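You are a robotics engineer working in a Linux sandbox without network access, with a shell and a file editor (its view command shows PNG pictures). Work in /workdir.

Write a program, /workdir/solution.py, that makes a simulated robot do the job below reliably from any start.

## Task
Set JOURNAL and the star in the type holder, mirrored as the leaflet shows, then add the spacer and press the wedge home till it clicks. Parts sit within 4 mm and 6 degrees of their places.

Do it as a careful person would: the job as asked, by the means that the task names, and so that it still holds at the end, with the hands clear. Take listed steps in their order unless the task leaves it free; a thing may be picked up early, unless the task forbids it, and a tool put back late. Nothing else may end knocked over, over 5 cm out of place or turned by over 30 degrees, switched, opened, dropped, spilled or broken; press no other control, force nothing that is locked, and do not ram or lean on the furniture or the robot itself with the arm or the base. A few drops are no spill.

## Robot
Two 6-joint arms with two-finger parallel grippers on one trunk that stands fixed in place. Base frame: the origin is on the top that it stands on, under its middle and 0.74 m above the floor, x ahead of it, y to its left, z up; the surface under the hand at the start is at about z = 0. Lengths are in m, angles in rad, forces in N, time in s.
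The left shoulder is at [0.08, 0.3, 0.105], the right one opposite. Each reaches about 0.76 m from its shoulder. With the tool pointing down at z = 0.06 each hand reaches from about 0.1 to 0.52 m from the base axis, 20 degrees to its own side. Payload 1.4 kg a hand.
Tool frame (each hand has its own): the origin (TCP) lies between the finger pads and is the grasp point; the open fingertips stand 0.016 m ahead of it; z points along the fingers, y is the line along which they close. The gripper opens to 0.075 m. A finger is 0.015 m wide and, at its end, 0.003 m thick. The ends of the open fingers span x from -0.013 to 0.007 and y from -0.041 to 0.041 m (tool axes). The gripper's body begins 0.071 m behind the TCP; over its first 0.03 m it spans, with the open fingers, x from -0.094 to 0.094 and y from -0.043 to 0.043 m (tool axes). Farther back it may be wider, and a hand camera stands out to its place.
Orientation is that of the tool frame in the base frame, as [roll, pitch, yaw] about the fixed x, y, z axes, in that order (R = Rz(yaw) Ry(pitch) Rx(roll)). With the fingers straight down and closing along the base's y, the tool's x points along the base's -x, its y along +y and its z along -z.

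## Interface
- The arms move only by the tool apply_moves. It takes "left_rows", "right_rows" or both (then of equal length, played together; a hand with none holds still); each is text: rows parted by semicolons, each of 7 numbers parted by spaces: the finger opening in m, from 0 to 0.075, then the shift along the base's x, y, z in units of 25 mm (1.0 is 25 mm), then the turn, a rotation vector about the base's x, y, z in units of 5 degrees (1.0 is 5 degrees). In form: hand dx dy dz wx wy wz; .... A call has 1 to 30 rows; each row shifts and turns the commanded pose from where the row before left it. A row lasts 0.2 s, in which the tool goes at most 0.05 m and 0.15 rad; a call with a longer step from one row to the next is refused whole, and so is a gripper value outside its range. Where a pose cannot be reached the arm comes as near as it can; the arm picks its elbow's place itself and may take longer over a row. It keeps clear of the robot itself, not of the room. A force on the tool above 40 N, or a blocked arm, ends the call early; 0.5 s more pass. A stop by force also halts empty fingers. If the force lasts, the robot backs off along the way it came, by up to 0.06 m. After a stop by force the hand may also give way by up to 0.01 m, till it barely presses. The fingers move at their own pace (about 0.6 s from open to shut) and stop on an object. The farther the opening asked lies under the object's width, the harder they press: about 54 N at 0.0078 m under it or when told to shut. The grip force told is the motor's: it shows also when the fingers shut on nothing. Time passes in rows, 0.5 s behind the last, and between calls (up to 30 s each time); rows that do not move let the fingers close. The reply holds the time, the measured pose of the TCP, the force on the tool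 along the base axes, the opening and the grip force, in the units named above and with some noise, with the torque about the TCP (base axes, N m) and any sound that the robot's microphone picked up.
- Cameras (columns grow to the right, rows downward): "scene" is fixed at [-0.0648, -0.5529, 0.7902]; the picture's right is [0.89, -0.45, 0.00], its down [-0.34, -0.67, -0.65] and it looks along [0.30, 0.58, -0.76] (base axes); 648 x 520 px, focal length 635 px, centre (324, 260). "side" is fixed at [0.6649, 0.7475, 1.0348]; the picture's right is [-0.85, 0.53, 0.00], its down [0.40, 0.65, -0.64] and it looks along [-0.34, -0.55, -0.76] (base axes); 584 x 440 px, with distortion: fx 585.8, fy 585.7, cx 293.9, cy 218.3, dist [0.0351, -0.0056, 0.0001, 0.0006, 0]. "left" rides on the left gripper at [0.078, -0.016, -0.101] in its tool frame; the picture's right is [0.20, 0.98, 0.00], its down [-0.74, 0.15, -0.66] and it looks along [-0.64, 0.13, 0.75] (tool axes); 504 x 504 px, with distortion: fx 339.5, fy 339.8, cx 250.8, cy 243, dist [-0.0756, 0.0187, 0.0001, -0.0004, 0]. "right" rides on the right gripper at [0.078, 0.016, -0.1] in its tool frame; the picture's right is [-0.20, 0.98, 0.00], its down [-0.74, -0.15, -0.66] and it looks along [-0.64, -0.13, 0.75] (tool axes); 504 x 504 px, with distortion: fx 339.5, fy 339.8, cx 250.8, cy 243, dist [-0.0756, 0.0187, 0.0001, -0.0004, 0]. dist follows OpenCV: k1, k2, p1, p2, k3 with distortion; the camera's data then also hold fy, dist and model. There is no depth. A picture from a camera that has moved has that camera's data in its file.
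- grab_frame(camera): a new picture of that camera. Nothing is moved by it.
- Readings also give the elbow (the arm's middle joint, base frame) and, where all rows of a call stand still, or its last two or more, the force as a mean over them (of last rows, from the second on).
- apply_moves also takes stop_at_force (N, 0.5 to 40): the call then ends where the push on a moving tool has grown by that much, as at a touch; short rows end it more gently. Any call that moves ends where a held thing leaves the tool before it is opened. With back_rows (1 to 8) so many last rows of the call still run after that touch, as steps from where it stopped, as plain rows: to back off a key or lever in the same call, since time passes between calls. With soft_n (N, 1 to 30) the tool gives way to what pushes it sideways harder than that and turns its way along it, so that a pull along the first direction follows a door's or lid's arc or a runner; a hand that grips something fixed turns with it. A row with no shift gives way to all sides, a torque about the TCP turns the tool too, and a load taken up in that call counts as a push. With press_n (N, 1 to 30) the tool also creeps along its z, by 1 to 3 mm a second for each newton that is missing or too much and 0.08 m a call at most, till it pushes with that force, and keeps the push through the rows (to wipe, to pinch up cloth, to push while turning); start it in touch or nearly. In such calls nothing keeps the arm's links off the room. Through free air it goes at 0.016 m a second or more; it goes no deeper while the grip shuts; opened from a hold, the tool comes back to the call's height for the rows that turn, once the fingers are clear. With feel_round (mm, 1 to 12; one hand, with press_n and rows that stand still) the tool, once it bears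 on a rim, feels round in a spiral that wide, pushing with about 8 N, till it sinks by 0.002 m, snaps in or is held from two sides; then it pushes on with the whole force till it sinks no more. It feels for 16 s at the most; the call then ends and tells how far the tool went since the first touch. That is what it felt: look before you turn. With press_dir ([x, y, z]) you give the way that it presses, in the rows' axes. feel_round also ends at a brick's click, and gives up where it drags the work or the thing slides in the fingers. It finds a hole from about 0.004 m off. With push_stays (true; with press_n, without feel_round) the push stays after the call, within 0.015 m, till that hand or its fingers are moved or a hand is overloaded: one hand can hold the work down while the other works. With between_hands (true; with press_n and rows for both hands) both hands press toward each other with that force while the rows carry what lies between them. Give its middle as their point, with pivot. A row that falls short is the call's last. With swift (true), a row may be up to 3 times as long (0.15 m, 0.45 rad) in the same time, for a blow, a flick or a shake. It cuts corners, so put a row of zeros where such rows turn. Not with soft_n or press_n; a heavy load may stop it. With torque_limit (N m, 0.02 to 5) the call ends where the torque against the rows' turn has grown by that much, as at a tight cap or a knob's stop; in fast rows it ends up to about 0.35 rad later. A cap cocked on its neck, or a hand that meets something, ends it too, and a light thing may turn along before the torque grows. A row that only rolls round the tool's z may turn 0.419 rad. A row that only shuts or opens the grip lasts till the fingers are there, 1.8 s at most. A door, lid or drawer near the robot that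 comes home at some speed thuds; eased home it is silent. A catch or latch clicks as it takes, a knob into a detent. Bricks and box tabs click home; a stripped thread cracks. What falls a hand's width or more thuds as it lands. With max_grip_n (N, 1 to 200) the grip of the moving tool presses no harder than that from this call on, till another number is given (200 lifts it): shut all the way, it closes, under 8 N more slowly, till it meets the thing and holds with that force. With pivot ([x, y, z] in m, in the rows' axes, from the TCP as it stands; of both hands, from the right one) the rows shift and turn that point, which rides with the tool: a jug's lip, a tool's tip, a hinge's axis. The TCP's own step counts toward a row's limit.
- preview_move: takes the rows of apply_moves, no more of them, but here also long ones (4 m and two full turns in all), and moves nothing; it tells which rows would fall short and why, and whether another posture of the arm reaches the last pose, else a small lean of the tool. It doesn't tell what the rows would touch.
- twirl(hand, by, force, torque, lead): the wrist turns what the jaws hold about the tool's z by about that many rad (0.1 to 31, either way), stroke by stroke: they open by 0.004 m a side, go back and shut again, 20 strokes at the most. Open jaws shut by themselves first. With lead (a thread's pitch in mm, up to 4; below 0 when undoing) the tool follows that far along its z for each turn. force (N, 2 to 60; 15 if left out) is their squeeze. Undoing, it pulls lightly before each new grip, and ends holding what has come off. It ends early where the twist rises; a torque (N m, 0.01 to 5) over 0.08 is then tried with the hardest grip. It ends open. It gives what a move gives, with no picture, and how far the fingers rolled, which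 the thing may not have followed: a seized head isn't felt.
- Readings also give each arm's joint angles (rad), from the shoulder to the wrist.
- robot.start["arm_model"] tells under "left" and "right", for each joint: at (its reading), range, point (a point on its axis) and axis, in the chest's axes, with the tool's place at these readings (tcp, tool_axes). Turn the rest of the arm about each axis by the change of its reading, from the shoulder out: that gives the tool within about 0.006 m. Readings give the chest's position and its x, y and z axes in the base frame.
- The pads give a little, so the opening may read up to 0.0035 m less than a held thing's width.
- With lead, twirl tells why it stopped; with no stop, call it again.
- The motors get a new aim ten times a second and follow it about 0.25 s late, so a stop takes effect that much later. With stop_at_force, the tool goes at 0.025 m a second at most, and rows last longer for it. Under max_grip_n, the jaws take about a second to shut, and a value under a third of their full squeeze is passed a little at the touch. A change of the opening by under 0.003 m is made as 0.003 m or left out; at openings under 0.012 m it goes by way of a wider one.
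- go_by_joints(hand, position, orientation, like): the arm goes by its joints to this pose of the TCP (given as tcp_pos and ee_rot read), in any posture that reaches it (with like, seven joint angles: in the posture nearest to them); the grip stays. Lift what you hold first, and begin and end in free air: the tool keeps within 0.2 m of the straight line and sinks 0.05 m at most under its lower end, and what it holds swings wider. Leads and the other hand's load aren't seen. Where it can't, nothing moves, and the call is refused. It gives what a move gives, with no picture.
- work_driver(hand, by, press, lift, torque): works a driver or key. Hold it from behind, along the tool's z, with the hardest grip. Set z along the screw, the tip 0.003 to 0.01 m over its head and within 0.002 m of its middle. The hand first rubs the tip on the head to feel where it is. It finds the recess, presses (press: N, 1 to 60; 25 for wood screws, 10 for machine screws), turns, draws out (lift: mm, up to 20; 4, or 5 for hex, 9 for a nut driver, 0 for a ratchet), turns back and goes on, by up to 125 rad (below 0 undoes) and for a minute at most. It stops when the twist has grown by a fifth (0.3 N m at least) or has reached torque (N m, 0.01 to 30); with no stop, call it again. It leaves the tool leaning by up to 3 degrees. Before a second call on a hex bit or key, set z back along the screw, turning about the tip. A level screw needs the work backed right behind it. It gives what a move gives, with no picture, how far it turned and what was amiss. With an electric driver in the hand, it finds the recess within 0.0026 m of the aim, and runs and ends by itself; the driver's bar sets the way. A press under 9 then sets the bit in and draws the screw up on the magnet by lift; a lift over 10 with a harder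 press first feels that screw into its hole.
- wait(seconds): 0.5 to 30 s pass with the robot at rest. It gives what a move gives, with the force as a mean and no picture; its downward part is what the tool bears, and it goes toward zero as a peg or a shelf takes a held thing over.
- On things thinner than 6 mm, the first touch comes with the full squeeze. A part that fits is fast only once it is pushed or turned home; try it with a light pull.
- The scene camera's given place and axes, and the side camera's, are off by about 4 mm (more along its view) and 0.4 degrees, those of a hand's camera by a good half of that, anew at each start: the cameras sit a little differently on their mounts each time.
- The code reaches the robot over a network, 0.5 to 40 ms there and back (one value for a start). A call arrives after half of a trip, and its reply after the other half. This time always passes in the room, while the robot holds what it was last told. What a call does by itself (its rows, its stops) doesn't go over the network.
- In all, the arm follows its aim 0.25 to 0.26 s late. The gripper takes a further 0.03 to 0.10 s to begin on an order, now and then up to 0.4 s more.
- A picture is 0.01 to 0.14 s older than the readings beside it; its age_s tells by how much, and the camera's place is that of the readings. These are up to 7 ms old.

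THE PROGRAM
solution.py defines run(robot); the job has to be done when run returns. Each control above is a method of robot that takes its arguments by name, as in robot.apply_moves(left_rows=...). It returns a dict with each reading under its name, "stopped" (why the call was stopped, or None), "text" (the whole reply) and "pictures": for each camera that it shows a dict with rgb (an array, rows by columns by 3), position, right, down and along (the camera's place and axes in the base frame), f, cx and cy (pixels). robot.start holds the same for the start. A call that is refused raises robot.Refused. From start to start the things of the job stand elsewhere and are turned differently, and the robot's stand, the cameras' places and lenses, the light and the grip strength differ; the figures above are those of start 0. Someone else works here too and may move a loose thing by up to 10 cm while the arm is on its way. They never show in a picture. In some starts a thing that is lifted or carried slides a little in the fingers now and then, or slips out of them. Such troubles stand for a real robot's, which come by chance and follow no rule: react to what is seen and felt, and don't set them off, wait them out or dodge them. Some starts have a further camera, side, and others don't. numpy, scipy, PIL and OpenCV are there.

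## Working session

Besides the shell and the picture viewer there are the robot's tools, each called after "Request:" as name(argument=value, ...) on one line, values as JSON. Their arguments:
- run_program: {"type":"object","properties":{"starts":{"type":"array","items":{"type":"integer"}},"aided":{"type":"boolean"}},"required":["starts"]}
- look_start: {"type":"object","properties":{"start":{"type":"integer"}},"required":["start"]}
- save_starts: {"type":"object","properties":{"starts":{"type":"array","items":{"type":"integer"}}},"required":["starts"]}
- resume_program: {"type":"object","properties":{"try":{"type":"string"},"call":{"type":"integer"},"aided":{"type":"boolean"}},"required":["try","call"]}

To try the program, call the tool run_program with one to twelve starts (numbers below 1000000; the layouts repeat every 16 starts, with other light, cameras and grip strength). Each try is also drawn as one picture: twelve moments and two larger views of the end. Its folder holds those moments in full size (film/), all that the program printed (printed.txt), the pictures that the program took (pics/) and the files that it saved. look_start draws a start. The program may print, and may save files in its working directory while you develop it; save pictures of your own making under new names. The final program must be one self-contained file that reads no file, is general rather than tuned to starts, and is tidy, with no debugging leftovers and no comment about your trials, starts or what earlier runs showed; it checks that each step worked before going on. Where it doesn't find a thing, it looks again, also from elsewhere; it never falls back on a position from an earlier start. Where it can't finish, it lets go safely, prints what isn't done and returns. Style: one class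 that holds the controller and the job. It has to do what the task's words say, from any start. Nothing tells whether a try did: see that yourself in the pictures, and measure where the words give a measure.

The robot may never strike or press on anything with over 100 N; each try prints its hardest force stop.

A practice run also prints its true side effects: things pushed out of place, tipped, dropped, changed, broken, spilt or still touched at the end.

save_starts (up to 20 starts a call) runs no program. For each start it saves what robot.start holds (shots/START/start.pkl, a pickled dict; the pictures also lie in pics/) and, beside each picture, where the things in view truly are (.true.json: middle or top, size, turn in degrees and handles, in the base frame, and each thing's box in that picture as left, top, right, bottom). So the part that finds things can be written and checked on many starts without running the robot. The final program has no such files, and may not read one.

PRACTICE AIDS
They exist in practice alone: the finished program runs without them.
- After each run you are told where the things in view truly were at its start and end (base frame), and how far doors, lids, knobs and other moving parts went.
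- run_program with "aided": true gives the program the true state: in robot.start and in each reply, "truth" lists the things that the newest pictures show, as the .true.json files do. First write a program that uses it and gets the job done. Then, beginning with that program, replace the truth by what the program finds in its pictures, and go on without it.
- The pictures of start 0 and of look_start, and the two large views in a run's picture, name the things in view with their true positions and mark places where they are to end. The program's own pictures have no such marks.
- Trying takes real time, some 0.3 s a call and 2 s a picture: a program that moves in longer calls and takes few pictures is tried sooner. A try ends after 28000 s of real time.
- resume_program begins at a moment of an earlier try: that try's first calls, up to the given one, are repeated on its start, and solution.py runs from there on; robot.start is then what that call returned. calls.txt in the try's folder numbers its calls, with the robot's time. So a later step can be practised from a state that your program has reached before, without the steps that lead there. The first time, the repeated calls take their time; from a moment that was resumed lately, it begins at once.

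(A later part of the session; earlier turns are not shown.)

```bash
cd /workdir && ls && wc -l src/*.py && cat src/a_head.py
```

```text
body.py
build.py
kin0.py
mont.py
pics
replay.py
runs
shots
sol.py
solution.py
src
start0
t1.py
t10.py
t2.py
t3.py
t4.py
t5.py
t6.py
t7.py
t8.py
t9.py
tmp
vis0.py
  494 src/a_head.py
   80 src/b_find.py
  113 src/c_arm.py
  635 src/d_class.py
   81 src/z_debug.py
 1403 total
"""Sets JOURNAL, the star, the spacer and the wedge in the type holder.

The hand cameras fit edge models of the holder and the parts. One Kalman filter takes these fits
and learns both where the things are and how far each arm truly lies from its readings.
"""
import itertools
from types import SimpleNamespace

import cv2
import numpy as np
from scipy.spatial import ConvexHull
from scipy.spatial.distance import cdist
from scipy.spatial.transform import Rotation

MM = 1e-3
DEG = np.pi / 180
UP = np.array([0.0, 0.0, 1.0])
HANDS = ("left", "right")

# The line in the leaflet's order, with each part's size (mm) along the channel, across it and up.
# A part's frame lies in its middle and, once the part is set, parallel to the holder's frame.
SIZES = {
    "J": (14.9, 25, 23), "O": (22.3, 25, 23), "U": (19.9, 25, 23), "R": (18.6, 25, 23),
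    "N": (21, 25, 23), "A": (23.5, 25, 23), "L": (16.4, 25, 23), "star": (24.7, 25, 23),
    "spacer": (13, 25, 19), "wedge": (16, 25, 29.7),
}
COLOURS = {name: {"spacer": "grey", "wedge": "red"}.get(name, "brass") for name in SIZES}
REVERSIBLE = ("O", "N", "spacer", "wedge")  # the same after half a turn
# Outlines (x y x y ... in mm) of the mirrored faces; a second outline is a hole.
GLYPHS = {
@GLYPHS@
}

# Holder frame: on the table under the channel's middle, x to the first letter, y to the handle.
FLOOR, RAIL_TOP = 14 * MM, 23 * MM
CHANNEL = (97.5 * MM, 13 * MM)  # half length and half width

HOLDER_BLOCKS = [((0, 0, 7), (117, 37, 7)), ((0, 0, 11.5), (109.3, 25.1, 11.5)), ((0, 96, 11), (11, 60, 11))]

# Marks for the coarse search: height, colour class, weight and a rectangle x0 x1 y0 y1, all in m.
HOLDER_MARKS = [
    (0.017, "grey", 1.0, -0.11, 0.11, -0.03, 0.03), (0.017, "mat", -2.0, -0.115, 0.115, -0.035, 0.035),
    (0.017, "brown", 1.5, -0.009, 0.009, 0.07, 0.152), (0.017, "mat", -0.5, -0.009, 0.009, 0.04, 0.152),
    (0.017, "mat", 0.4, -0.12, 0.12, -0.06, -0.042), (0.017, "mat", 0.2, -0.12, -0.02, 0.042, 0.06),
    (0.017, "mat", 0.2, 0.02, 0.12, 0.042, 0.06), (0.017, "mat", 0.25, 0.122, 0.14, -0.035, 0.035),
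    (0.017, "mat", 0.25, -0.14, -0.122, -0.035, 0.035),
]
# Leaflet frame: under the middle of its lower edge, y to where its board leans.
LEAFLET_SIZE, LEAFLET_LEAN = (0.42, 0.297), 26 * DEG
LEAFLET_MARKS = [(0.0, "mat", 1.0, -0.21, 0.21, -0.025, -0.005)] + [
    (z, colour, weight, x0, x1, z * np.tan(LEAFLET_LEAN) - 0.005, z * np.tan(LEAFLET_LEAN) + 0.005)
    for z in (0.015, 0.06, 0.12, 0.18, 0.25)
    for colour, weight, x0, x1 in (
        ("paper", 0.3, -0.205, 0.205), ("mat", -1.0, -0.205, 0.205), ("print", 0.3, -0.18, 0.18),
        ("mat", 0.15, -0.24, -0.215), ("mat", 0.15, 0.215, 0.24))
]

# A finger in the tool's frame (mm, y counted from its pad): the edges of its outline in the hand's
# camera, and its cross-sections as z, the x of its back and its thickness.
FINGER_EDGES = [((-9.5, -0.35, 11), (-48.8, 2.2, -32)), ((6, 3.3, 13), (6, 7.4, -10)), ((6.2, 8.6, -14), (6.2, 22, -46))]
FINGER_SECTIONS = [(16.2, -4, 3), (-12, -31, 8), (-62, -76, 28)]
FINGER_FRONT = 7
FINGERTIP = np.array([1.5, 0, 16.2]) * MM

WIDE_OPEN = 0.075
HOVER = 50 * MM  # how high the hand stays above the pose at which it takes or leaves a part
# Balls (x, y, z, radius) for the robot's pole and its foot.
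POLE = [(0, 0, z, 0.025) for z in np.arange(0.06, 0.9, 0.025)] + [(0, 0, 0.02, 0.058), (0, 0, 0.06, 0.042)]

# Each arm's errors in the filter, as mean and standard deviation: joint offsets, sag per N m of weight,
# backlash, joint errors that change with the posture, the pose of its base and the pose of its camera.
ARM_ERRORS = np.concatenate([
    np.array([[0, 0, 0, 0, 0, 0], [2, 2, 2, 2, 2, 2]]) * DEG,
    np.array([[0, 0.1, 0.1, 0.8, 0.8, 0], [0, 0.1, 0.15, 0.4, 0.4, 0.5]]) * DEG,
    np.array([[-0.12, 0, 0, 0, 0, 0], [0.06, 0.02, 0.02, 0.04, 0.08, 0.15]]) * DEG,
    np.array([[0, 0, 0, 0, 0, 0], [0.1, 0.08, 0.12, 0.25, 0.25, 0.3]]) * DEG,
    np.array([[0, 0, 0, 0, 0, 0], [1.5 * MM, 1.5 * MM, 1.5 * MM, 0.3 * DEG, 0.3 * DEG, 0]]),
    np.array([[0, 0, 0, 0, 0, 0], [1.5 * MM, 1.5 * MM, 3 * MM, 0.25 * DEG, 0.25 * DEG, 0.25 * DEG]]),
], 1)
OFFSET, SAG, BACKLASH, DRIFT, BASE, MOUNT = (slice(first, first + 6) for first in range(0, 36, 6))
FRICTION = np.array([0.13, 0.24, 0.27, 0.18, 0.21, 0.25]) * 0.8 * DEG  # how far a joint trails its command


# ---------------------------------------------------------------------------------------- geometry

def turn(axis, angle):
    """Rotation matrices about the x (0), y (1) or z (2) axis; the angle may be an array."""
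    angle = np.asarray(angle, float)
    i, j = (axis + 1) % 3, (axis + 2) % 3
    matrix = np.zeros(angle.shape + (3, 3))
    matrix[..., axis, axis] = 1
    matrix[..., i, i] = matrix[..., j, j] = np.cos(angle)
    matrix[..., j, i] = np.sin(angle)
    matrix[..., i, j] = -np.sin(angle)
    return matrix


def pose(rotation=np.eye(3), position=(0, 0, 0)):
    rotation, position = np.asarray(rotation, float), np.asarray(position, float)
    matrix = np.zeros(np.broadcast_shapes(rotation.shape[:-2], position.shape[:-1]) + (4, 4))
    matrix[..., :3, :3], matrix[..., :3, 3], matrix[..., 3, 3] = rotation, position, 1
    return matrix


def shift(x=0.0, y=0.0, z=0.0):
    return pose(position=(x, y, z))


def inverse(matrix):
    back = matrix[..., :3, :3].swapaxes(-1, -2)
    return pose(back, -(back @ matrix[..., :3, 3:])[..., 0])


def carry(matrix, points):
    """Points moved by a pose, or by each of several poses."""
    origin = matrix[:3, 3] if matrix.ndim == 2 else matrix[..., None, :3, 3]
    return np.asarray(points) @ matrix[..., :3, :3].swapaxes(-1, -2) + origin


def twist(vector):
    """The pose of a shift and a rotation vector."""
    rotation = Rotation.from_rotvec(np.array(vector[..., 3:]).reshape(-1, 3)).as_matrix()
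    return pose(rotation.reshape(vector.shape[:-1] + (3, 3)), vector[..., :3])


def untwist(matrix):
    rotation = Rotation.from_matrix(matrix[..., :3, :3].reshape(-1, 3, 3)).as_rotvec()
    return np.concatenate([matrix[..., :3, 3], rotation.reshape(matrix.shape[:-2] + (3,))], -1)


def nudged(matrix, vector):
    """A pose shifted, and turned about its own origin, along the axes of its parent frame."""
    return pose(twist(vector)[..., :3, :3] @ matrix[..., :3, :3], matrix[..., :3, 3] + vector[..., :3])


def difference(goal, start):
    """The vector by which start has to be nudged to become goal."""
    rotation = goal[..., :3, :3] @ start[..., :3, :3].swapaxes(-1, -2)
    return untwist(pose(rotation, goal[..., :3, 3] - start[..., :3, 3]))


def length(vectors):
    return np.linalg.norm(vectors, axis=-1)


def spread(x, y, z, about_x, about_y, about_z):
    """Standard deviations of a pose, from mm and degrees."""
    return np.array([x * MM, y * MM, z * MM, about_x * DEG, about_y * DEG, about_z * DEG])


def pointing(heading, lean=0.0):
    """The tool turned down with its camera looking along heading, the fingers leaning that way."""
    return turn(2, heading) @ turn(1, np.pi - np.asarray(lean))


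def squared(matrix, axis):
    """The pose turned by the least that lays one of its own axes along this axis of its parent frame."""
    own = np.abs(matrix[axis, :3]).argmax()
    correction = Rotation.align_vectors(np.eye(3)[axis] * np.sign(matrix[axis, own]), matrix[:3, own])[0]
    return pose(correction.as_matrix() @ matrix[:3, :3], matrix[:3, 3])


def corners(half, middle=(0, 0, 0)):
    return np.array(list(itertools.product((-1, 1), repeat=3))) * half + middle


def box_distance(points, frame, half):
    outside = np.abs(carry(inverse(frame), points)) - half
    return length(np.maximum(outside, 0)) + np.minimum(outside.max(-1), 0)


def faces_of(points):
    return np.unique(ConvexHull(points).equations.round(7), axis=0)


def hidden(points, eye, faces):
    """Whether a convex solid lies between the points and the eye."""
    height = points @ faces[:, :3].T + faces[:, 3] + 0.2 * MM
    rate = (eye - points) @ faces[:, :3].T
    crossing = -height / np.where(np.abs(rate) < 1e-12, 1e-12, rate)
    return np.where(rate < 0, crossing, 0).max(1).clip(0) < np.where(rate >= 0, crossing, 1).min(1)


# ------------------------------------------------------------------------------------------ models

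def edge_model(segments, spacing):
    """Points along segments (start, end, whether its left side is the bright one)."""
    points, directions, bright = [], [], []
    for start, end, flag in segments:
        step = np.subtract(end, start)
        count = max(1, int(length(step) / spacing))
        for share in (np.arange(count) + 0.5) / count:
            points.append(start + share * step)
            directions.append(step / length(step))
            bright.append(flag)
    return SimpleNamespace(points=np.array(points), directions=np.array(directions), bright=np.array(bright, bool))


def glyph_outlines(name):
    return [np.array(text.split(), float).reshape(-1, 2) * MM for text in GLYPHS.get(name, ())]


def part_model(name):
    x, y, z = np.array(SIZES[name]) / 2
    levels, marks = [(x, y, -z), (x, y, z)], []
    if name == "wedge":
        levels[:1] = [(5.6, 10.55, -z), (x, y, 3.2 - z)]
        marks = [((-6.5 * side, rib + 0.7 * side, z), (6.5 * side, rib + 0.7 * side, z))
                 for rib in np.arange(-2, 3) * 3.95 for side in (1, -1)]
    if name in GLYPHS:
        levels = [(x, y, 1.4 - z), (x, y, z - 2), (x - 0.8, y - 0.8, z - 1.2)]
    rings = np.array(levels)[:, None] * [(1, 1, 1), (-1, 1, 1), (-1, -1, 1), (1, -1, 1)]
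    plain = [(ring[i - 1], ring[i]) for ring in (rings[:1] if name in GLYPHS else rings) for i in range(4)]
    plain += [pair for low, high in zip(rings, rings[1:]) for pair in zip(low, high) if length(pair[1] - pair[0]) > 2]
    if name in GLYPHS:
        loops = [rings[1], rings[2, ::-1]] + [np.c_[line / MM, np.full(len(line), z)] for line in glyph_outlines(name)]
        marks = [(loop[i - 1], loop[i]) for loop in loops for i in range(len(loop))]
    model = edge_model([(np.array(a) * MM, np.array(b) * MM, bright)
                        for bright, lines in enumerate((plain, marks)) for a, b in lines], 1.5 * MM)
    model.half, model.hull = np.array([x, y, z]) * MM, rings.reshape(-1, 3) * MM
    model.solids = [faces_of(model.hull)]
    return model


def place_of(name):
    """The part's pose in the holder: the leaflet spreads the line evenly over the channel."""
    widths = np.array([size[0] for size in SIZES.values()]) * MM
    gap, index = (2 * CHANNEL[0] - widths.sum()) / (len(widths) + 1), list(SIZES).index(name)
    along = CHANNEL[0] - widths[:index].sum() - widths[index] / 2 - (index + 1) * gap
    return shift(along, 0, FLOOR + SIZES[name][2] * MM / 2)


def twins_of(name):
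    """The turns that leave the part looking the same."""
    turns = [np.eye(3), turn(2, np.pi), turn(0, np.pi), turn(1, np.pi)]
    return pose(turns[:4 if name == "spacer" else 2 if name in REVERSIBLE else 1])


def grasps_of(model):
    """Poses of the tool in the part's frame, the part's width for each and a cost that grows as the hold thins."""
    rotations = (restings()[:, None] @ turn(1, np.arange(0, 90, 7.5) * DEG)).reshape(-1, 1, 3, 3)
    tips = np.array(list(itertools.product((-4, 0, 4, 8), [0], (-5, -2.5, -1, 1)))) * MM
    tools = (pose(rotations) @ pose(position=tips - FINGERTIP)).reshape(-1, 4, 4)
    pad = np.array([(x, 0, z) for z in np.arange(15, -8, -2) for x in np.arange(6, z - 20, -2)]) * MM
    touching = np.all(np.abs(carry(tools, pad)) < model.half - 0.5 * MM, -1)
    count = touching.sum(1)
    lever = length(np.einsum("gp,gpi->gi", touching, carry(tools, pad))) / count.clip(1)
    firm = count >= 12
    return SimpleNamespace(tools=tools[firm], widths=2 * np.abs(tools[firm, :3, 1]) @ model.half,
                           costs=30 / count[firm] + (lever[firm] / (10 * MM)) ** 2)


def holder_model():
    (reach, width), floor, top = np.array(CHANNEL) / MM, FLOOR / MM, RAIL_TOP / MM
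    lines = []
    for side in (1, -1):
        for x, y, z in ((116.6, 36.8, floor - 0.5), (109.3, 25.1, top), (109.3, 25.1, floor), (reach, width, floor)):
            lines += [((-x, side * y, z), (x, side * y, z)), ((side * x, -y, z), (side * x, y, z))]
        lines += [((-109, side * (width + 1), top), (109, side * (width + 1), top)),
                  ((-reach, side * width, top - 1), (reach, side * width, top - 1)),
                  ((side * reach, -width, top), (side * reach, width, top)),
                  ((95.5, -31 + side * 4.3, floor), (81, -31, floor))]
    lines += [((x, -26.7, floor), (x, -35.3, floor)) for x in (32.4, 74.6, 95.5)]
    model = edge_model([(np.array(a) * MM, np.array(b) * MM, False) for a, b in lines], 3 * MM)
    blocks = [((116.6, 36.8, floor / 2 - 0.3), (0, 0, floor / 2)), ((9.5, 43, 9.5), (0, 112, 11))]
    model.solids = [faces_of(corners(half, middle) * MM) for half, middle in blocks]
    for side in (1, -1):
        profile = ((width, 0), (width, top - 1), (width + 1, top), (25.1, top), (25.1, 0))
        model.solids.append(faces_of(np.array([(x, side * y, z) for x in (-109.3, 109.3) for y, z in profile]) * MM))
        stop = corners(((109.3 - reach) / 2, width, top / 2), (side * (109.3 + reach) / 2, 0, top / 2))
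        model.solids.append(faces_of(stop * MM))
    return model


def with_handle(model, eye):
    """The holder's edge model with the outline of its round handle as seen from the eye."""
    axis = np.array([0, 0, 11 * MM])
    toward = (eye - axis) * [1, 0, 1]
    distance = np.linalg.norm(toward)
    toward /= distance
    segments = []
    for side, (radius, near, far) in itertools.product((1, -1), ((11, 72, 152), (4.7, 42, 62))):
        sine = radius * MM / distance
        rim = axis + radius * MM * (toward * sine + side * np.sqrt(1 - sine ** 2) * toward[::-1] * [1, 0, -1])
        segments.append((rim + [0, near * MM, 0], rim + [0, far * MM, 0], False))
    handle = edge_model(segments, 3 * MM)
    return SimpleNamespace(**{key: np.concatenate([getattr(model, key), value]) for key, value in vars(handle).items()})


def on_finger(points, side, opening):
    return (np.array(points) * MM + [0, opening / 2, 0]) * [1, side, 1]


def finger_model(opening):
    return edge_model([(*on_finger(edge, side, opening), False) for edge in FINGER_EDGES for side in (1, -1)], 1.5 * MM)


def hand_hulls(opening):
    """The corners of convex solids that hold the fingers and the gripper's body."""
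    rings = [[(x, y, z) for x in (back - 0.5, FINGER_FRONT + 0.5) for y in (0, thickness + 0.5)]
             for z, back, thickness in FINGER_SECTIONS]
    fingers = [on_finger(low + high, side, opening) for low, high in zip(rings, rings[1:]) for side in (1, -1)]
    return fingers + [corners((51, 70, 23), (-43, 0, -78)) * MM]


def hand_balls(opening, camera_side):
    """Balls (x, y, z and radius in the tool's frame) that stand for the hand when it must not touch."""
    levels = np.array(FINGER_SECTIONS)[::-1].T
    finger = []
    for z in (16.2, 11, 4, -5, -16, -30, -46):
        back, thickness = np.interp(z, levels[0], levels[1]), np.interp(z, levels[0], levels[2])
        finger += [(FINGER_FRONT, 0, z), (FINGER_FRONT, thickness, z), (back, 0, z), ((back + 7) / 2, thickness, z)]
    balls = [(*point, 0) for side in (1, -1) for point in on_finger(finger, side, opening) / MM]
    balls += [(x, y, -76, 16) for x in (-79, -44, -8) for y in (-30, 0, 30)] + [(-94, y, -62, 0) for y in (-30, 0, 30)]
    balls += [(x, camera_side * 16 + y, z, 0) for x, z in ((86, -93), (100, -109.5)) for y in (-18, 18)]
    balls += [(84, camera_side * 16, -110, 15), (50, 0, -112, 16), (15, 0, -108, 16), (-44, 0, -120, 34)]
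    return np.array(balls) * MM


def glyph_picture(name, pixel):
    """The face of a letter as a small picture, with y growing along the rows."""
    fine = pixel / 8
    size = (np.array(SIZES[name][:2]) * MM - 1.6 * MM) // pixel
    picture = np.zeros((int(size[1]) * 8, int(size[0]) * 8), np.uint8)
    cv2.fillPoly(picture, [np.int32(np.round(line / fine + size * 4 - 0.5)) for line in glyph_outlines(name)], 255)
    return cv2.GaussianBlur(cv2.resize(picture, np.int32(size), interpolation=cv2.INTER_AREA).astype("f4"), (0, 0), 0.6)


def restings():
    """The 24 ways in which a block's axes can lie along the axes of another frame."""
    return Rotation.create_group("O").as_matrix().round()


# ---------------------------------------------------------------------------------------- pictures

def project(picture, points):
    """Pixels of points given in the camera's frame."""
    depth = np.maximum(points[..., 2], 1e-3)
    x, y = points[..., 0] / depth, points[..., 1] / depth
    k1, k2, p1, p2, k3 = picture.get("dist", np.zeros(5))
    square = np.minimum(x * x + y * y, 2.0)
    scale = 1 + square * (k1 + square * (k2 + square * k3))
    u = x * scale + 2 * p1 * x * y + p2 * (square + 2 * x * x)
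    v = y * scale + p1 * (square + 2 * y * y) + 2 * p2 * x * y
    return np.stack([picture["cx"] + picture["f"] * u, picture["cy"] + picture.get("fy", picture["f"]) * v], -1)


def ray(picture, pixel):
    """The unit ray through a pixel in the camera's frame."""
    lens = np.array([[picture["f"], 0, picture["cx"]], [0, picture.get("fy", picture["f"]), picture["cy"]], [0, 0, 1]])
    flat = cv2.undistortPoints(np.array([[pixel]], float), lens, np.array(picture.get("dist", np.zeros(5)), float))
    direction = np.r_[flat[0, 0], 1]
    return direction / np.linalg.norm(direction)


def camera_of(picture):
    left, _, right = np.linalg.svd(np.array([picture[axis] for axis in ("right", "down", "along")]).T)
    return pose(left @ right, picture["position"])


def sample(image, pixels):
    """The image at these pixels, and zero beyond its border."""
    grid = np.float32(pixels.clip(-1e4, 1e4))
    if grid.ndim == 2:
        return cv2.remap(image, grid[None], None, cv2.INTER_LINEAR)[0]
    return cv2.remap(image, grid, None, cv2.INTER_LINEAR)


def colour_classes(rgb, usable):
    """Masks of the colours that matter, told by how they differ from the green of the table."""
    smooth = cv2.GaussianBlur(np.float32(rgb), (0, 0), 1.0)
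    logs = np.log(smooth + 3)
    red, blue, light = logs[..., 0] - logs[..., 1], logs[..., 2] - logs[..., 1], logs[..., 1]
    green = usable & (red < -0.15) & (blue < -0.03) & (blue > -0.5)
    if green.sum() < 500:
        green = usable
    red, blue, light = (layer - np.median(layer[green]) for layer in (red, blue, light))
    neutral = (red > 0.2) & (red < 0.8) & (blue > -0.1)
    rough = cv2.blur(np.abs(light - cv2.GaussianBlur(light, (0, 0), 3)), (15, 15))
    classes = {
        "mat": (np.abs(red) < 0.2) & (np.abs(blue) < 0.25),
        "grey": neutral & (blue > 0.05),
        "paper": neutral & (light > 0.15),
        "print": neutral & (light > -0.2) & (rough > 0.035),
        "brown": (red > 0.45) & (blue < 0.1) & (blue > -0.6) & (light < 0),
        "brass": (blue < -0.22) & (red > 0.1) & (red - blue > 0.55) & (red < 1.2),
        "red": (red > 0.9) & (blue > -0.15),
    }
    return {name: np.float32(mask & usable) for name, mask in classes.items()}


def edge_steps(image, pixels, normals, bright, reach, keep):
    """Offsets and strengths of the clearest colour steps along the normals through the pixels."""
    across = np.arange(-reach - 2.5, reach + 2.51, 0.5)
    tangents = normals[:, ::-1] * [1, -1]
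    lines = pixels[:, None] + normals[:, None] * across[:, None]
    profile = np.mean([sample(image, lines + tangents[:, None] * along) for along in (-1.5, 0, 1.5)], 0)
    slope = (2 * (profile[:, 3:-1] - profile[:, 1:-3]) + profile[:, 4:] - profile[:, :-4]) / 4
    size = np.where(bright[:, None], slope.mean(-1).clip(0), np.sqrt((slope ** 2).mean(-1)))
    before, at, after = size[:, :-2], size[:, 1:-1], size[:, 2:]
    level = profile[:, 3:-3].mean(-1) + 0.2 * image[::8, ::8].mean()
    peaks = np.where((at > before) & (at >= after), at / level, 0)
    offsets = across[3:-3] + 0.25 * (before - after) / np.minimum(before - 2 * at + after, -1e-6)
    best = np.argsort(-peaks, 1)[:, :keep]
    strength = np.take_along_axis(peaks, best, 1) ** 2
    return np.take_along_axis(offsets, best, 1), strength / (strength + 0.05 ** 2)


def align(jacobian, offsets, strengths, guess, prior, prior_mean, widths):
    """The pose step that lays model points on colour steps, with softly chosen, narrowing matches."""
    for width in widths:
        weights = strengths * np.exp(-0.5 * ((offsets - (jacobian @ guess)[:, None]) / width) ** 2)
        total = weights.sum(1)
        aims = (weights * offsets).sum(1) / np.maximum(total, 1e-12)
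        trust = 0.3 * total / (total + 0.15) / width ** 2
        information, pull = jacobian.T @ (jacobian * trust[:, None]), jacobian.T @ (trust * aims)
        guess = np.linalg.solve(information + prior, pull + prior @ prior_mean)
    match = (strengths * np.exp(-0.5 * (offsets - (jacobian @ guess)[:, None]) ** 2)).max(1)
    return SimpleNamespace(step=guess, information=information, pull=pull, score=match.mean())


def fit_edges(view, model, guess, covariance, solids=(), tries=6):
    """Fits an edge model near a guess of its pose in the camera's frame.

    Solids that may hide it come as pairs of a pose in the camera's frame and their faces.
    The result holds the pose, how well it matches, and what the picture alone says with its covariance.
    """
    random = np.random.default_rng(0)
    prior, place, result = np.linalg.inv(covariance), guess, None
    for stage in range(3):
        points = carry(place, model.points)
        pixels = project(view.picture, points)
        along = project(view.picture, carry(place, model.points + model.directions * MM)) - pixels
        inside = (points[:, 2] > 0.03) & (np.hypot(points[:, 0], points[:, 1]) < 1.3 * points[:, 2])
        shown = np.ones(len(points), bool)
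        for frame, faces in solids:
            frame = inverse(place if frame is None else frame)
            shown &= ~hidden(carry(frame, points), frame[:3, 3], faces)
        seen = shown & inside & (sample(view.open, pixels) > 0.99)
        if seen.sum() < 20:
            return None
        pixels, own = pixels[seen], model.points[seen]
        normals = along[seen, ::-1] * [1, -1] / np.linalg.norm(along[seen], axis=1, keepdims=True).clip(1e-9)
        moved = project(view.picture, carry(place @ twist(np.eye(6) * 1e-5), own))
        jacobian = ((moved - pixels) * normals).sum(-1).T / 1e-5
        doubt = np.sqrt(np.mean(np.sum(jacobian @ covariance * jacobian, 1)))
        reach = (int(np.clip(2.5 * doubt + 3, 5, 36)), 6 if doubt > 4 else 4, 3)[stage]
        offsets, strengths = edge_steps(view.image, pixels, normals, model.bright[seen], reach, 4 + reach // 7)
        widths = np.geomspace(max(reach / 4.5, 1), 0.8 if stage == 2 else 1.1, 5 + reach // 6)
        starts = [np.zeros(6)]
        if reach > 4:
            scatter = np.linalg.cholesky(np.linalg.inv(prior + jacobian.T @ jacobian / len(own) * (5 / reach) ** 2))
            starts += [scatter @ random.normal(size=6) for _ in range(tries if stage == 0 else tries // 4)]
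        home = -untwist(inverse(guess) @ place)
        result = max((align(jacobian, offsets, strengths, start, prior, home, widths) for start in starts),
                     key=lambda fit: fit.score - 0.001 * (fit.step - home) @ prior @ (fit.step - home))
        anchor, place = place, place @ twist(result.step)
    loose = np.diag(spread(30, 30, 30, 20, 20, 20) ** -2.0)
    result.covariance = np.linalg.inv(result.information + loose)
    result.measured = anchor @ twist(result.covariance @ (result.pull + loose @ result.step))
    result.pose, result.count, result.share = place, len(own), seen.sum() / shown.sum()
    result.pixels = project(view.picture, carry(place, own))
    return result


def coarse_search(views, marks, pixel=0.005):
    """The level pose on the table at which the marks agree best with the views' colours, and its score."""
    xs, ys = np.arange(-0.35, 1.05, pixel), np.arange(-1.0, 1.0, pixel)
    maps = {}
    for height in {mark[0] for mark in marks}:
        grid = np.stack([*np.meshgrid(xs, ys), np.full((len(ys), len(xs)), height)], -1)
        pixels = [project(view.picture, carry(inverse(view.camera), grid)) for view in views]
        cover = sum(sample(view.free, at) for view, at in zip(views, pixels)).clip(1)
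        for colour in {mark[1] for mark in marks if mark[0] == height}:
            maps[height, colour] = sum(sample(view.colours[colour], at) for view, at in zip(views, pixels)) / cover
    radius = int(np.abs([mark[3:] for mark in marks]).max() * 1.3 / pixel)
    offsets = np.stack(np.meshgrid(*[np.arange(-radius, radius + 1) * pixel] * 2), -1)
    within = np.hypot(*np.meshgrid(xs, ys)) < 0.9

    def best_at(heading):
        x, y = np.moveaxis(offsets @ turn(2, heading)[:2, :2], -1, 0)
        kernels = {key: np.zeros(x.shape, "f4") for key in maps}
        for height, colour, weight, x0, x1, y0, y1 in marks:
            area = (x >= x0) & (x <= x1) & (y >= y0) & (y <= y1)
            kernels[height, colour] += area * np.float32(weight / area.sum())
        score = within * sum(cv2.filter2D(maps[key], -1, kernels[key], borderType=cv2.BORDER_CONSTANT) for key in maps)
        row, column = np.unravel_index(score.argmax(), score.shape)
        return score.max(), heading, xs[column], ys[row]

    rough = max(best_at(heading) for heading in np.arange(0, 360, 10) * DEG)
    score, heading, x, y = max(best_at(rough[1] + offset) for offset in np.arange(-6, 7, 2) * DEG)
    return pose(turn(2, heading), (x, y, 0)), score
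```

```bash
cd /workdir && cat src/b_find.py src/c_arm.py
```

```text
def find_blobs(view):
    """Patches of a part's colour and size, each with the spot on the table where the part would stand."""
    found = []
    for colour, smallest, largest in (("brass", 130, 3500), ("red", 150, 1600), ("grey", 130, 1000)):
        mask = cv2.morphologyEx(np.uint8(view.colours[colour]), cv2.MORPH_CLOSE, np.ones((5, 5), np.uint8))
        mask = cv2.morphologyEx(mask, cv2.MORPH_OPEN, np.ones((3, 3), np.uint8))
        for outline in cv2.findContours(mask, cv2.RETR_EXTERNAL, cv2.CHAIN_APPROX_NONE)[0]:
            if len(outline) < 12:
                continue
            patch = cv2.drawContours(np.zeros_like(mask), [outline], 0, 1, cv2.FILLED)
            moments = cv2.moments(patch, True)
            middle = np.array([moments["m10"], moments["m01"]]) / moments["m00"]
            sight = ray(view.picture, middle)
            direction = view.camera[:3, :3] @ sight
            distance = (view.camera[2, 3] - 16 * MM) / max(-direction[2], 1e-3)
            area = moments["m00"] * sight[2] ** 3 * (distance / view.picture["f"] / MM) ** 2
            if direction[2] > -0.3 or not smallest < area < largest:
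                continue
            rim = cv2.dilate(patch, np.ones((11, 11), np.uint8)) > cv2.dilate(patch, np.ones((5, 5), np.uint8))
            found.append(SimpleNamespace(
                colour=colour, patch=patch, middle=middle, distance=distance,
                spot=view.camera[:3, 3] + distance * direction, whole=view.free[rim].mean() > 0.9,
                on_mat=view.colours["mat"][rim].sum() > 0.5 * view.free[rim].sum()))
    return found


def read_face(view, spot, names):
    """The likeness, name and pose of the letters that may stand upright near the spot, likeliest first."""
    pixel, radius, height = 0.7 * MM, 32, SIZES["J"][2] * MM
    steps = np.arange(-radius, radius + 1) * pixel
    grid = np.stack(np.meshgrid(steps, steps, [height / 2]), -1)[:, :, 0]
    brightness = np.sqrt(view.image[..., 0] + view.image[..., 1])
    faces, matches = {name: glyph_picture(name, pixel) for name in names}, {name: [] for name in names}
    for heading in np.arange(0, 360, 6) * DEG:
        frame = pose(turn(2, heading), spot + [0, 0, height / 2 - 16 * MM])
        patch = sample(brightness, project(view.picture, carry(inverse(view.camera) @ frame, grid)))
        for name, face in faces.items():
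            _, likeness, _, corner = cv2.minMaxLoc(cv2.matchTemplate(patch, face, cv2.TM_CCOEFF_NORMED))
            middle = corner + (np.array(face.shape[::-1]) - 1) / 2 - radius
            matches[name].append((likeness, name, frame @ shift(*middle * pixel)))
    peaks = [ring[i] for ring in matches.values() for i in range(-1, len(ring) - 1)
             if ring[i - 1][0] < ring[i][0] >= ring[i + 1][0]]
    return sorted(peaks, key=lambda match: -match[0])


def sight_spread(place, across, along, tilt, swivel, up):
    """The covariance of a pose in the camera's frame, from its spread across and along the line of sight
    and from that of its tilt and of its turn about up."""
    sight, up = place[:3, :3].T @ place[:3, 3], place[:3, :3].T @ up
    covariance = np.diag([across] * 3 + [tilt] * 3) ** 2
    covariance[:3, :3] += np.outer(sight, sight) * along ** 2
    covariance[3:, 3:] += np.outer(up, up) * swivel ** 2
    return covariance


def match_outline(view, blob, name, model):
    """The overlap with the blob and the pose for each way in which the part may lie there, best first."""
    left, top, width, height = cv2.boundingRect(blob.patch) + np.array([-30, -30, 60, 60])
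    patch = cv2.copyMakeBorder(blob.patch, *[30] * 4, cv2.BORDER_CONSTANT)[top + 30:, left + 30:][:height, :width]
    from_table, matches = inverse(view.camera), []
    for resting in restings():
        rest = np.abs(resting[2]) @ model.half
        shape = model.hull @ resting.T
        if name == "spacer":
            shape = shape[shape[:, 2] > 0]
        options = []
        for heading in np.arange(0, 90, 7.5) * DEG:
            frame = pose(turn(2, heading), blob.spot + [0, 0, rest - 16 * MM])
            for _ in range(2):
                outline = cv2.convexHull(np.float32(project(view.picture, carry(from_table @ frame, shape))))[:, 0]
                moments = cv2.moments(outline)
                miss = blob.middle - np.array([moments["m10"], moments["m01"]]) / moments["m00"]
                direction = view.camera[:3, :3] @ ray(view.picture, project(view.picture, (from_table @ frame)[:3, 3]) + miss)
                frame[:3, 3] += view.camera[:3, 3] - frame[:3, 3] + direction * (frame[2, 3] - view.camera[2, 3]) / direction[2]
            drawn = cv2.fillConvexPoly(np.zeros_like(patch), np.int32((outline + miss - (left, top)) * 8), 1, shift=3)
            options.append(((drawn & patch).sum() / (drawn | patch).sum(), name, frame @ pose(resting)))
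        matches.append(max(options, key=lambda entry: entry[0]))
    return sorted(matches, key=lambda entry: -entry[0])


# -------------------------------------------------------------------------------------------- arms

def read_tool(reply, hand):
    return pose(Rotation.from_euler("xyz", reply[f"{hand}_ee_rot"]).as_matrix(), reply[f"{hand}_tcp_pos"])


def arm_geometry(start, hand):
    """An arm's sizes: it swings about z, three joints pitch it, one tilts the hand and one rolls it."""
    model, moving = start["arm_model"][hand], [0, 1, 3, 4, 5, 6]
    chest = UP * start["chest position"][2]
    joints, points = np.array(model["at"])[moving], np.array(model["point"])[moving] + chest
    arm = SimpleNamespace(limits=np.array(model["range"])[moving].T, sign=np.sign(model["axis"][0][2]),
                          base=points[0] * [1, 1, 0], offset=np.zeros(3))
    flat = (points - arm.base) @ turn(2, arm.sign * joints[0]) * [1, 0, 1]
    links = np.diff(flat[1:5], axis=0)
    arm.shoulder = flat[1]
    arm.lengths = np.r_[length(links[:2]), links[2] @ turn(1, joints[1:4].sum()) @ UP]
    arm.bend = joints[1] + joints[2] - np.arctan2(links[1, 0], links[1, 2])
    arm.offset = carry(inverse(forward(arm, joints)), model["tcp"] + chest)
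    return arm


def skeleton(arm, joints):
    """The shoulder, the elbow and the two wrist joints."""
    pitches = np.cumsum(joints[..., 1:4], -1) - [0, arm.bend, 0]
    links = np.stack([np.sin(pitches), 0 * pitches, np.cos(pitches)], -1) * arm.lengths[:, None]
    flat = arm.shoulder + np.tri(4, 3, -1) @ links
    return flat @ turn(2, -arm.sign * joints[..., 0]) + arm.base


def forward(arm, joints):
    rotation = (turn(2, arm.sign * joints[..., 0]) @ turn(1, joints[..., 1:4].sum(-1))
                @ turn(0, arm.sign * (joints[..., 4] - np.pi / 2)) @ turn(2, arm.sign * joints[..., 5]))
    return pose(rotation, skeleton(arm, joints)[..., 3, :] + rotation @ arm.offset)


def solve(arm, tool):
    """The joints for poses of the tool, whatever their limits; NaN where the arm is too short."""
    wrist = tool[..., :3, 3] - tool[..., :3, :3] @ arm.offset - arm.base
    swing = np.arctan2(wrist[..., 1], wrist[..., 0])
    rotation = turn(2, -swing) @ tool[..., :3, :3]
    pitch = np.arctan2(rotation[..., 0, 2], rotation[..., 2, 2]) % (2 * np.pi)
    tilt, roll = -np.arcsin(rotation[..., 1, 2].clip(-1, 1)), np.arctan2(rotation[..., 1, 0], rotation[..., 1, 1])
    upper, fore, last = arm.lengths
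    out = length(wrist[..., :2]) - arm.shoulder[0] - last * np.sin(pitch)
    up = wrist[..., 2] - arm.shoulder[2] - last * np.cos(pitch)
    cosine = (out ** 2 + up ** 2 - upper ** 2 - fore ** 2) / (2 * upper * fore)
    elbow = np.arccos(np.where(np.abs(cosine) < 1, cosine, np.nan))
    shoulder = np.arctan2(out, up) - np.arctan2(fore * np.sin(elbow), upper + fore * cosine)
    return np.stack([arm.sign * swing, shoulder, elbow + arm.bend, pitch - shoulder - elbow - arm.bend,
                     np.pi / 2 + arm.sign * tilt, arm.sign * roll], -1)


def leeway(arm, joints):
    """The angle left to the nearest joint limit, to a straight elbow or to a wrist above the base."""
    limits = np.minimum(joints - arm.limits[0], arm.limits[1] - joints).min(-1)
    wrist = length((skeleton(arm, joints)[..., 3, :] - arm.base)[..., :2])
    return np.nan_to_num(np.min([limits, (joints[..., 2] - arm.bend - 0.2) / 2, (wrist - 0.08) * 4], 0), nan=-1)


def give(arm, joints, errors):
    """How far the joints truly stand from their readings."""
    pitches = np.cumsum(joints[..., 1:4], -1) - [0, arm.bend, 0]
    tilt, roll = arm.sign * (joints[..., 4] - np.pi / 2), arm.sign * joints[..., 5]
    tilted = turn(1, pitches[..., 2]) @ turn(0, tilt)
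    lever = tilted @ turn(2, roll) @ [0.08, 0, 0.55]
    torque = np.cross(lever, -UP)
    pitching = np.cumsum((np.sin(pitches) * [7.5, 4.7, 0.8])[..., ::-1], -1)[..., ::-1] + lever[..., :1]
    wrist = arm.sign * np.einsum("...i,...ij->...j", torque, tilted[..., ::2])
    weight = np.concatenate([0 * lever[..., :1], pitching, wrist], -1)
    return errors[..., OFFSET] + errors[..., SAG] * weight + errors[..., BACKLASH] * arm.slack + errors[..., DRIFT]


def on_base(arm, errors):
    return shift(*arm.base) @ twist(errors[..., BASE]) @ shift(*-arm.base)


def true_tool(arm, joints, errors):
    return on_base(arm, errors) @ forward(arm, joints + give(arm, joints, errors))


def link_balls(arm, joints):
    """Balls (x, y, z, radius) along the upper arm, the forearm and the wrist."""
    places = np.r_[0:2:0.2, 2, 2.5, 3]
    shares = np.stack([np.interp(places, range(4), one) for one in np.eye(4)], 1)
    middles = shares @ skeleton(arm, joints)
    radii = np.where(np.abs(places - 1) < 0.3, 0.055, 0.04)
    return np.concatenate([middles, np.broadcast_to(radii[:, None], middles.shape[:-1] + (1,))], -1)


def joint_path(arm, *stops):
    """A dense path through joint poses that keeps the tool's height from sagging or bulging between them."""
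    legs = []
    for start, end in zip(stops, stops[1:]):
        plain = np.linspace(start, end, int(np.abs(end - start).max() / 0.04) + 2)
        tools = forward(arm, plain)
        tools[:, 2, 3] = np.linspace(tools[0, 2, 3], tools[-1, 2, 3], len(tools))
        level = solve(arm, tools)
        legs.append(level if leeway(arm, level).min() > min(0, leeway(arm, plain).min() - 0.01) else plain)
    return np.concatenate(legs)


def timed(arm, path, stride):
    """One joint pose for each row along the path, easing in and out, and one more row to come to rest."""
    tools = forward(arm, path)
    steps = difference(tools[1:], tools[:-1])
    effort = np.max([length(steps[:, :3]) / stride, length(steps[:, 3:]) / min(0.12, 5 * stride),
                     np.abs(np.diff(path, axis=0)).max(1) / 0.16], 0)
    done = np.r_[0, np.cumsum(effort + 1e-9)]
    pace = np.r_[0.5, np.ones(int(done[-1])), 0.5, 0]
    return np.stack([np.interp(np.cumsum(pace) / pace.sum() * done[-1], done, joint) for joint in path.T], 1)
```

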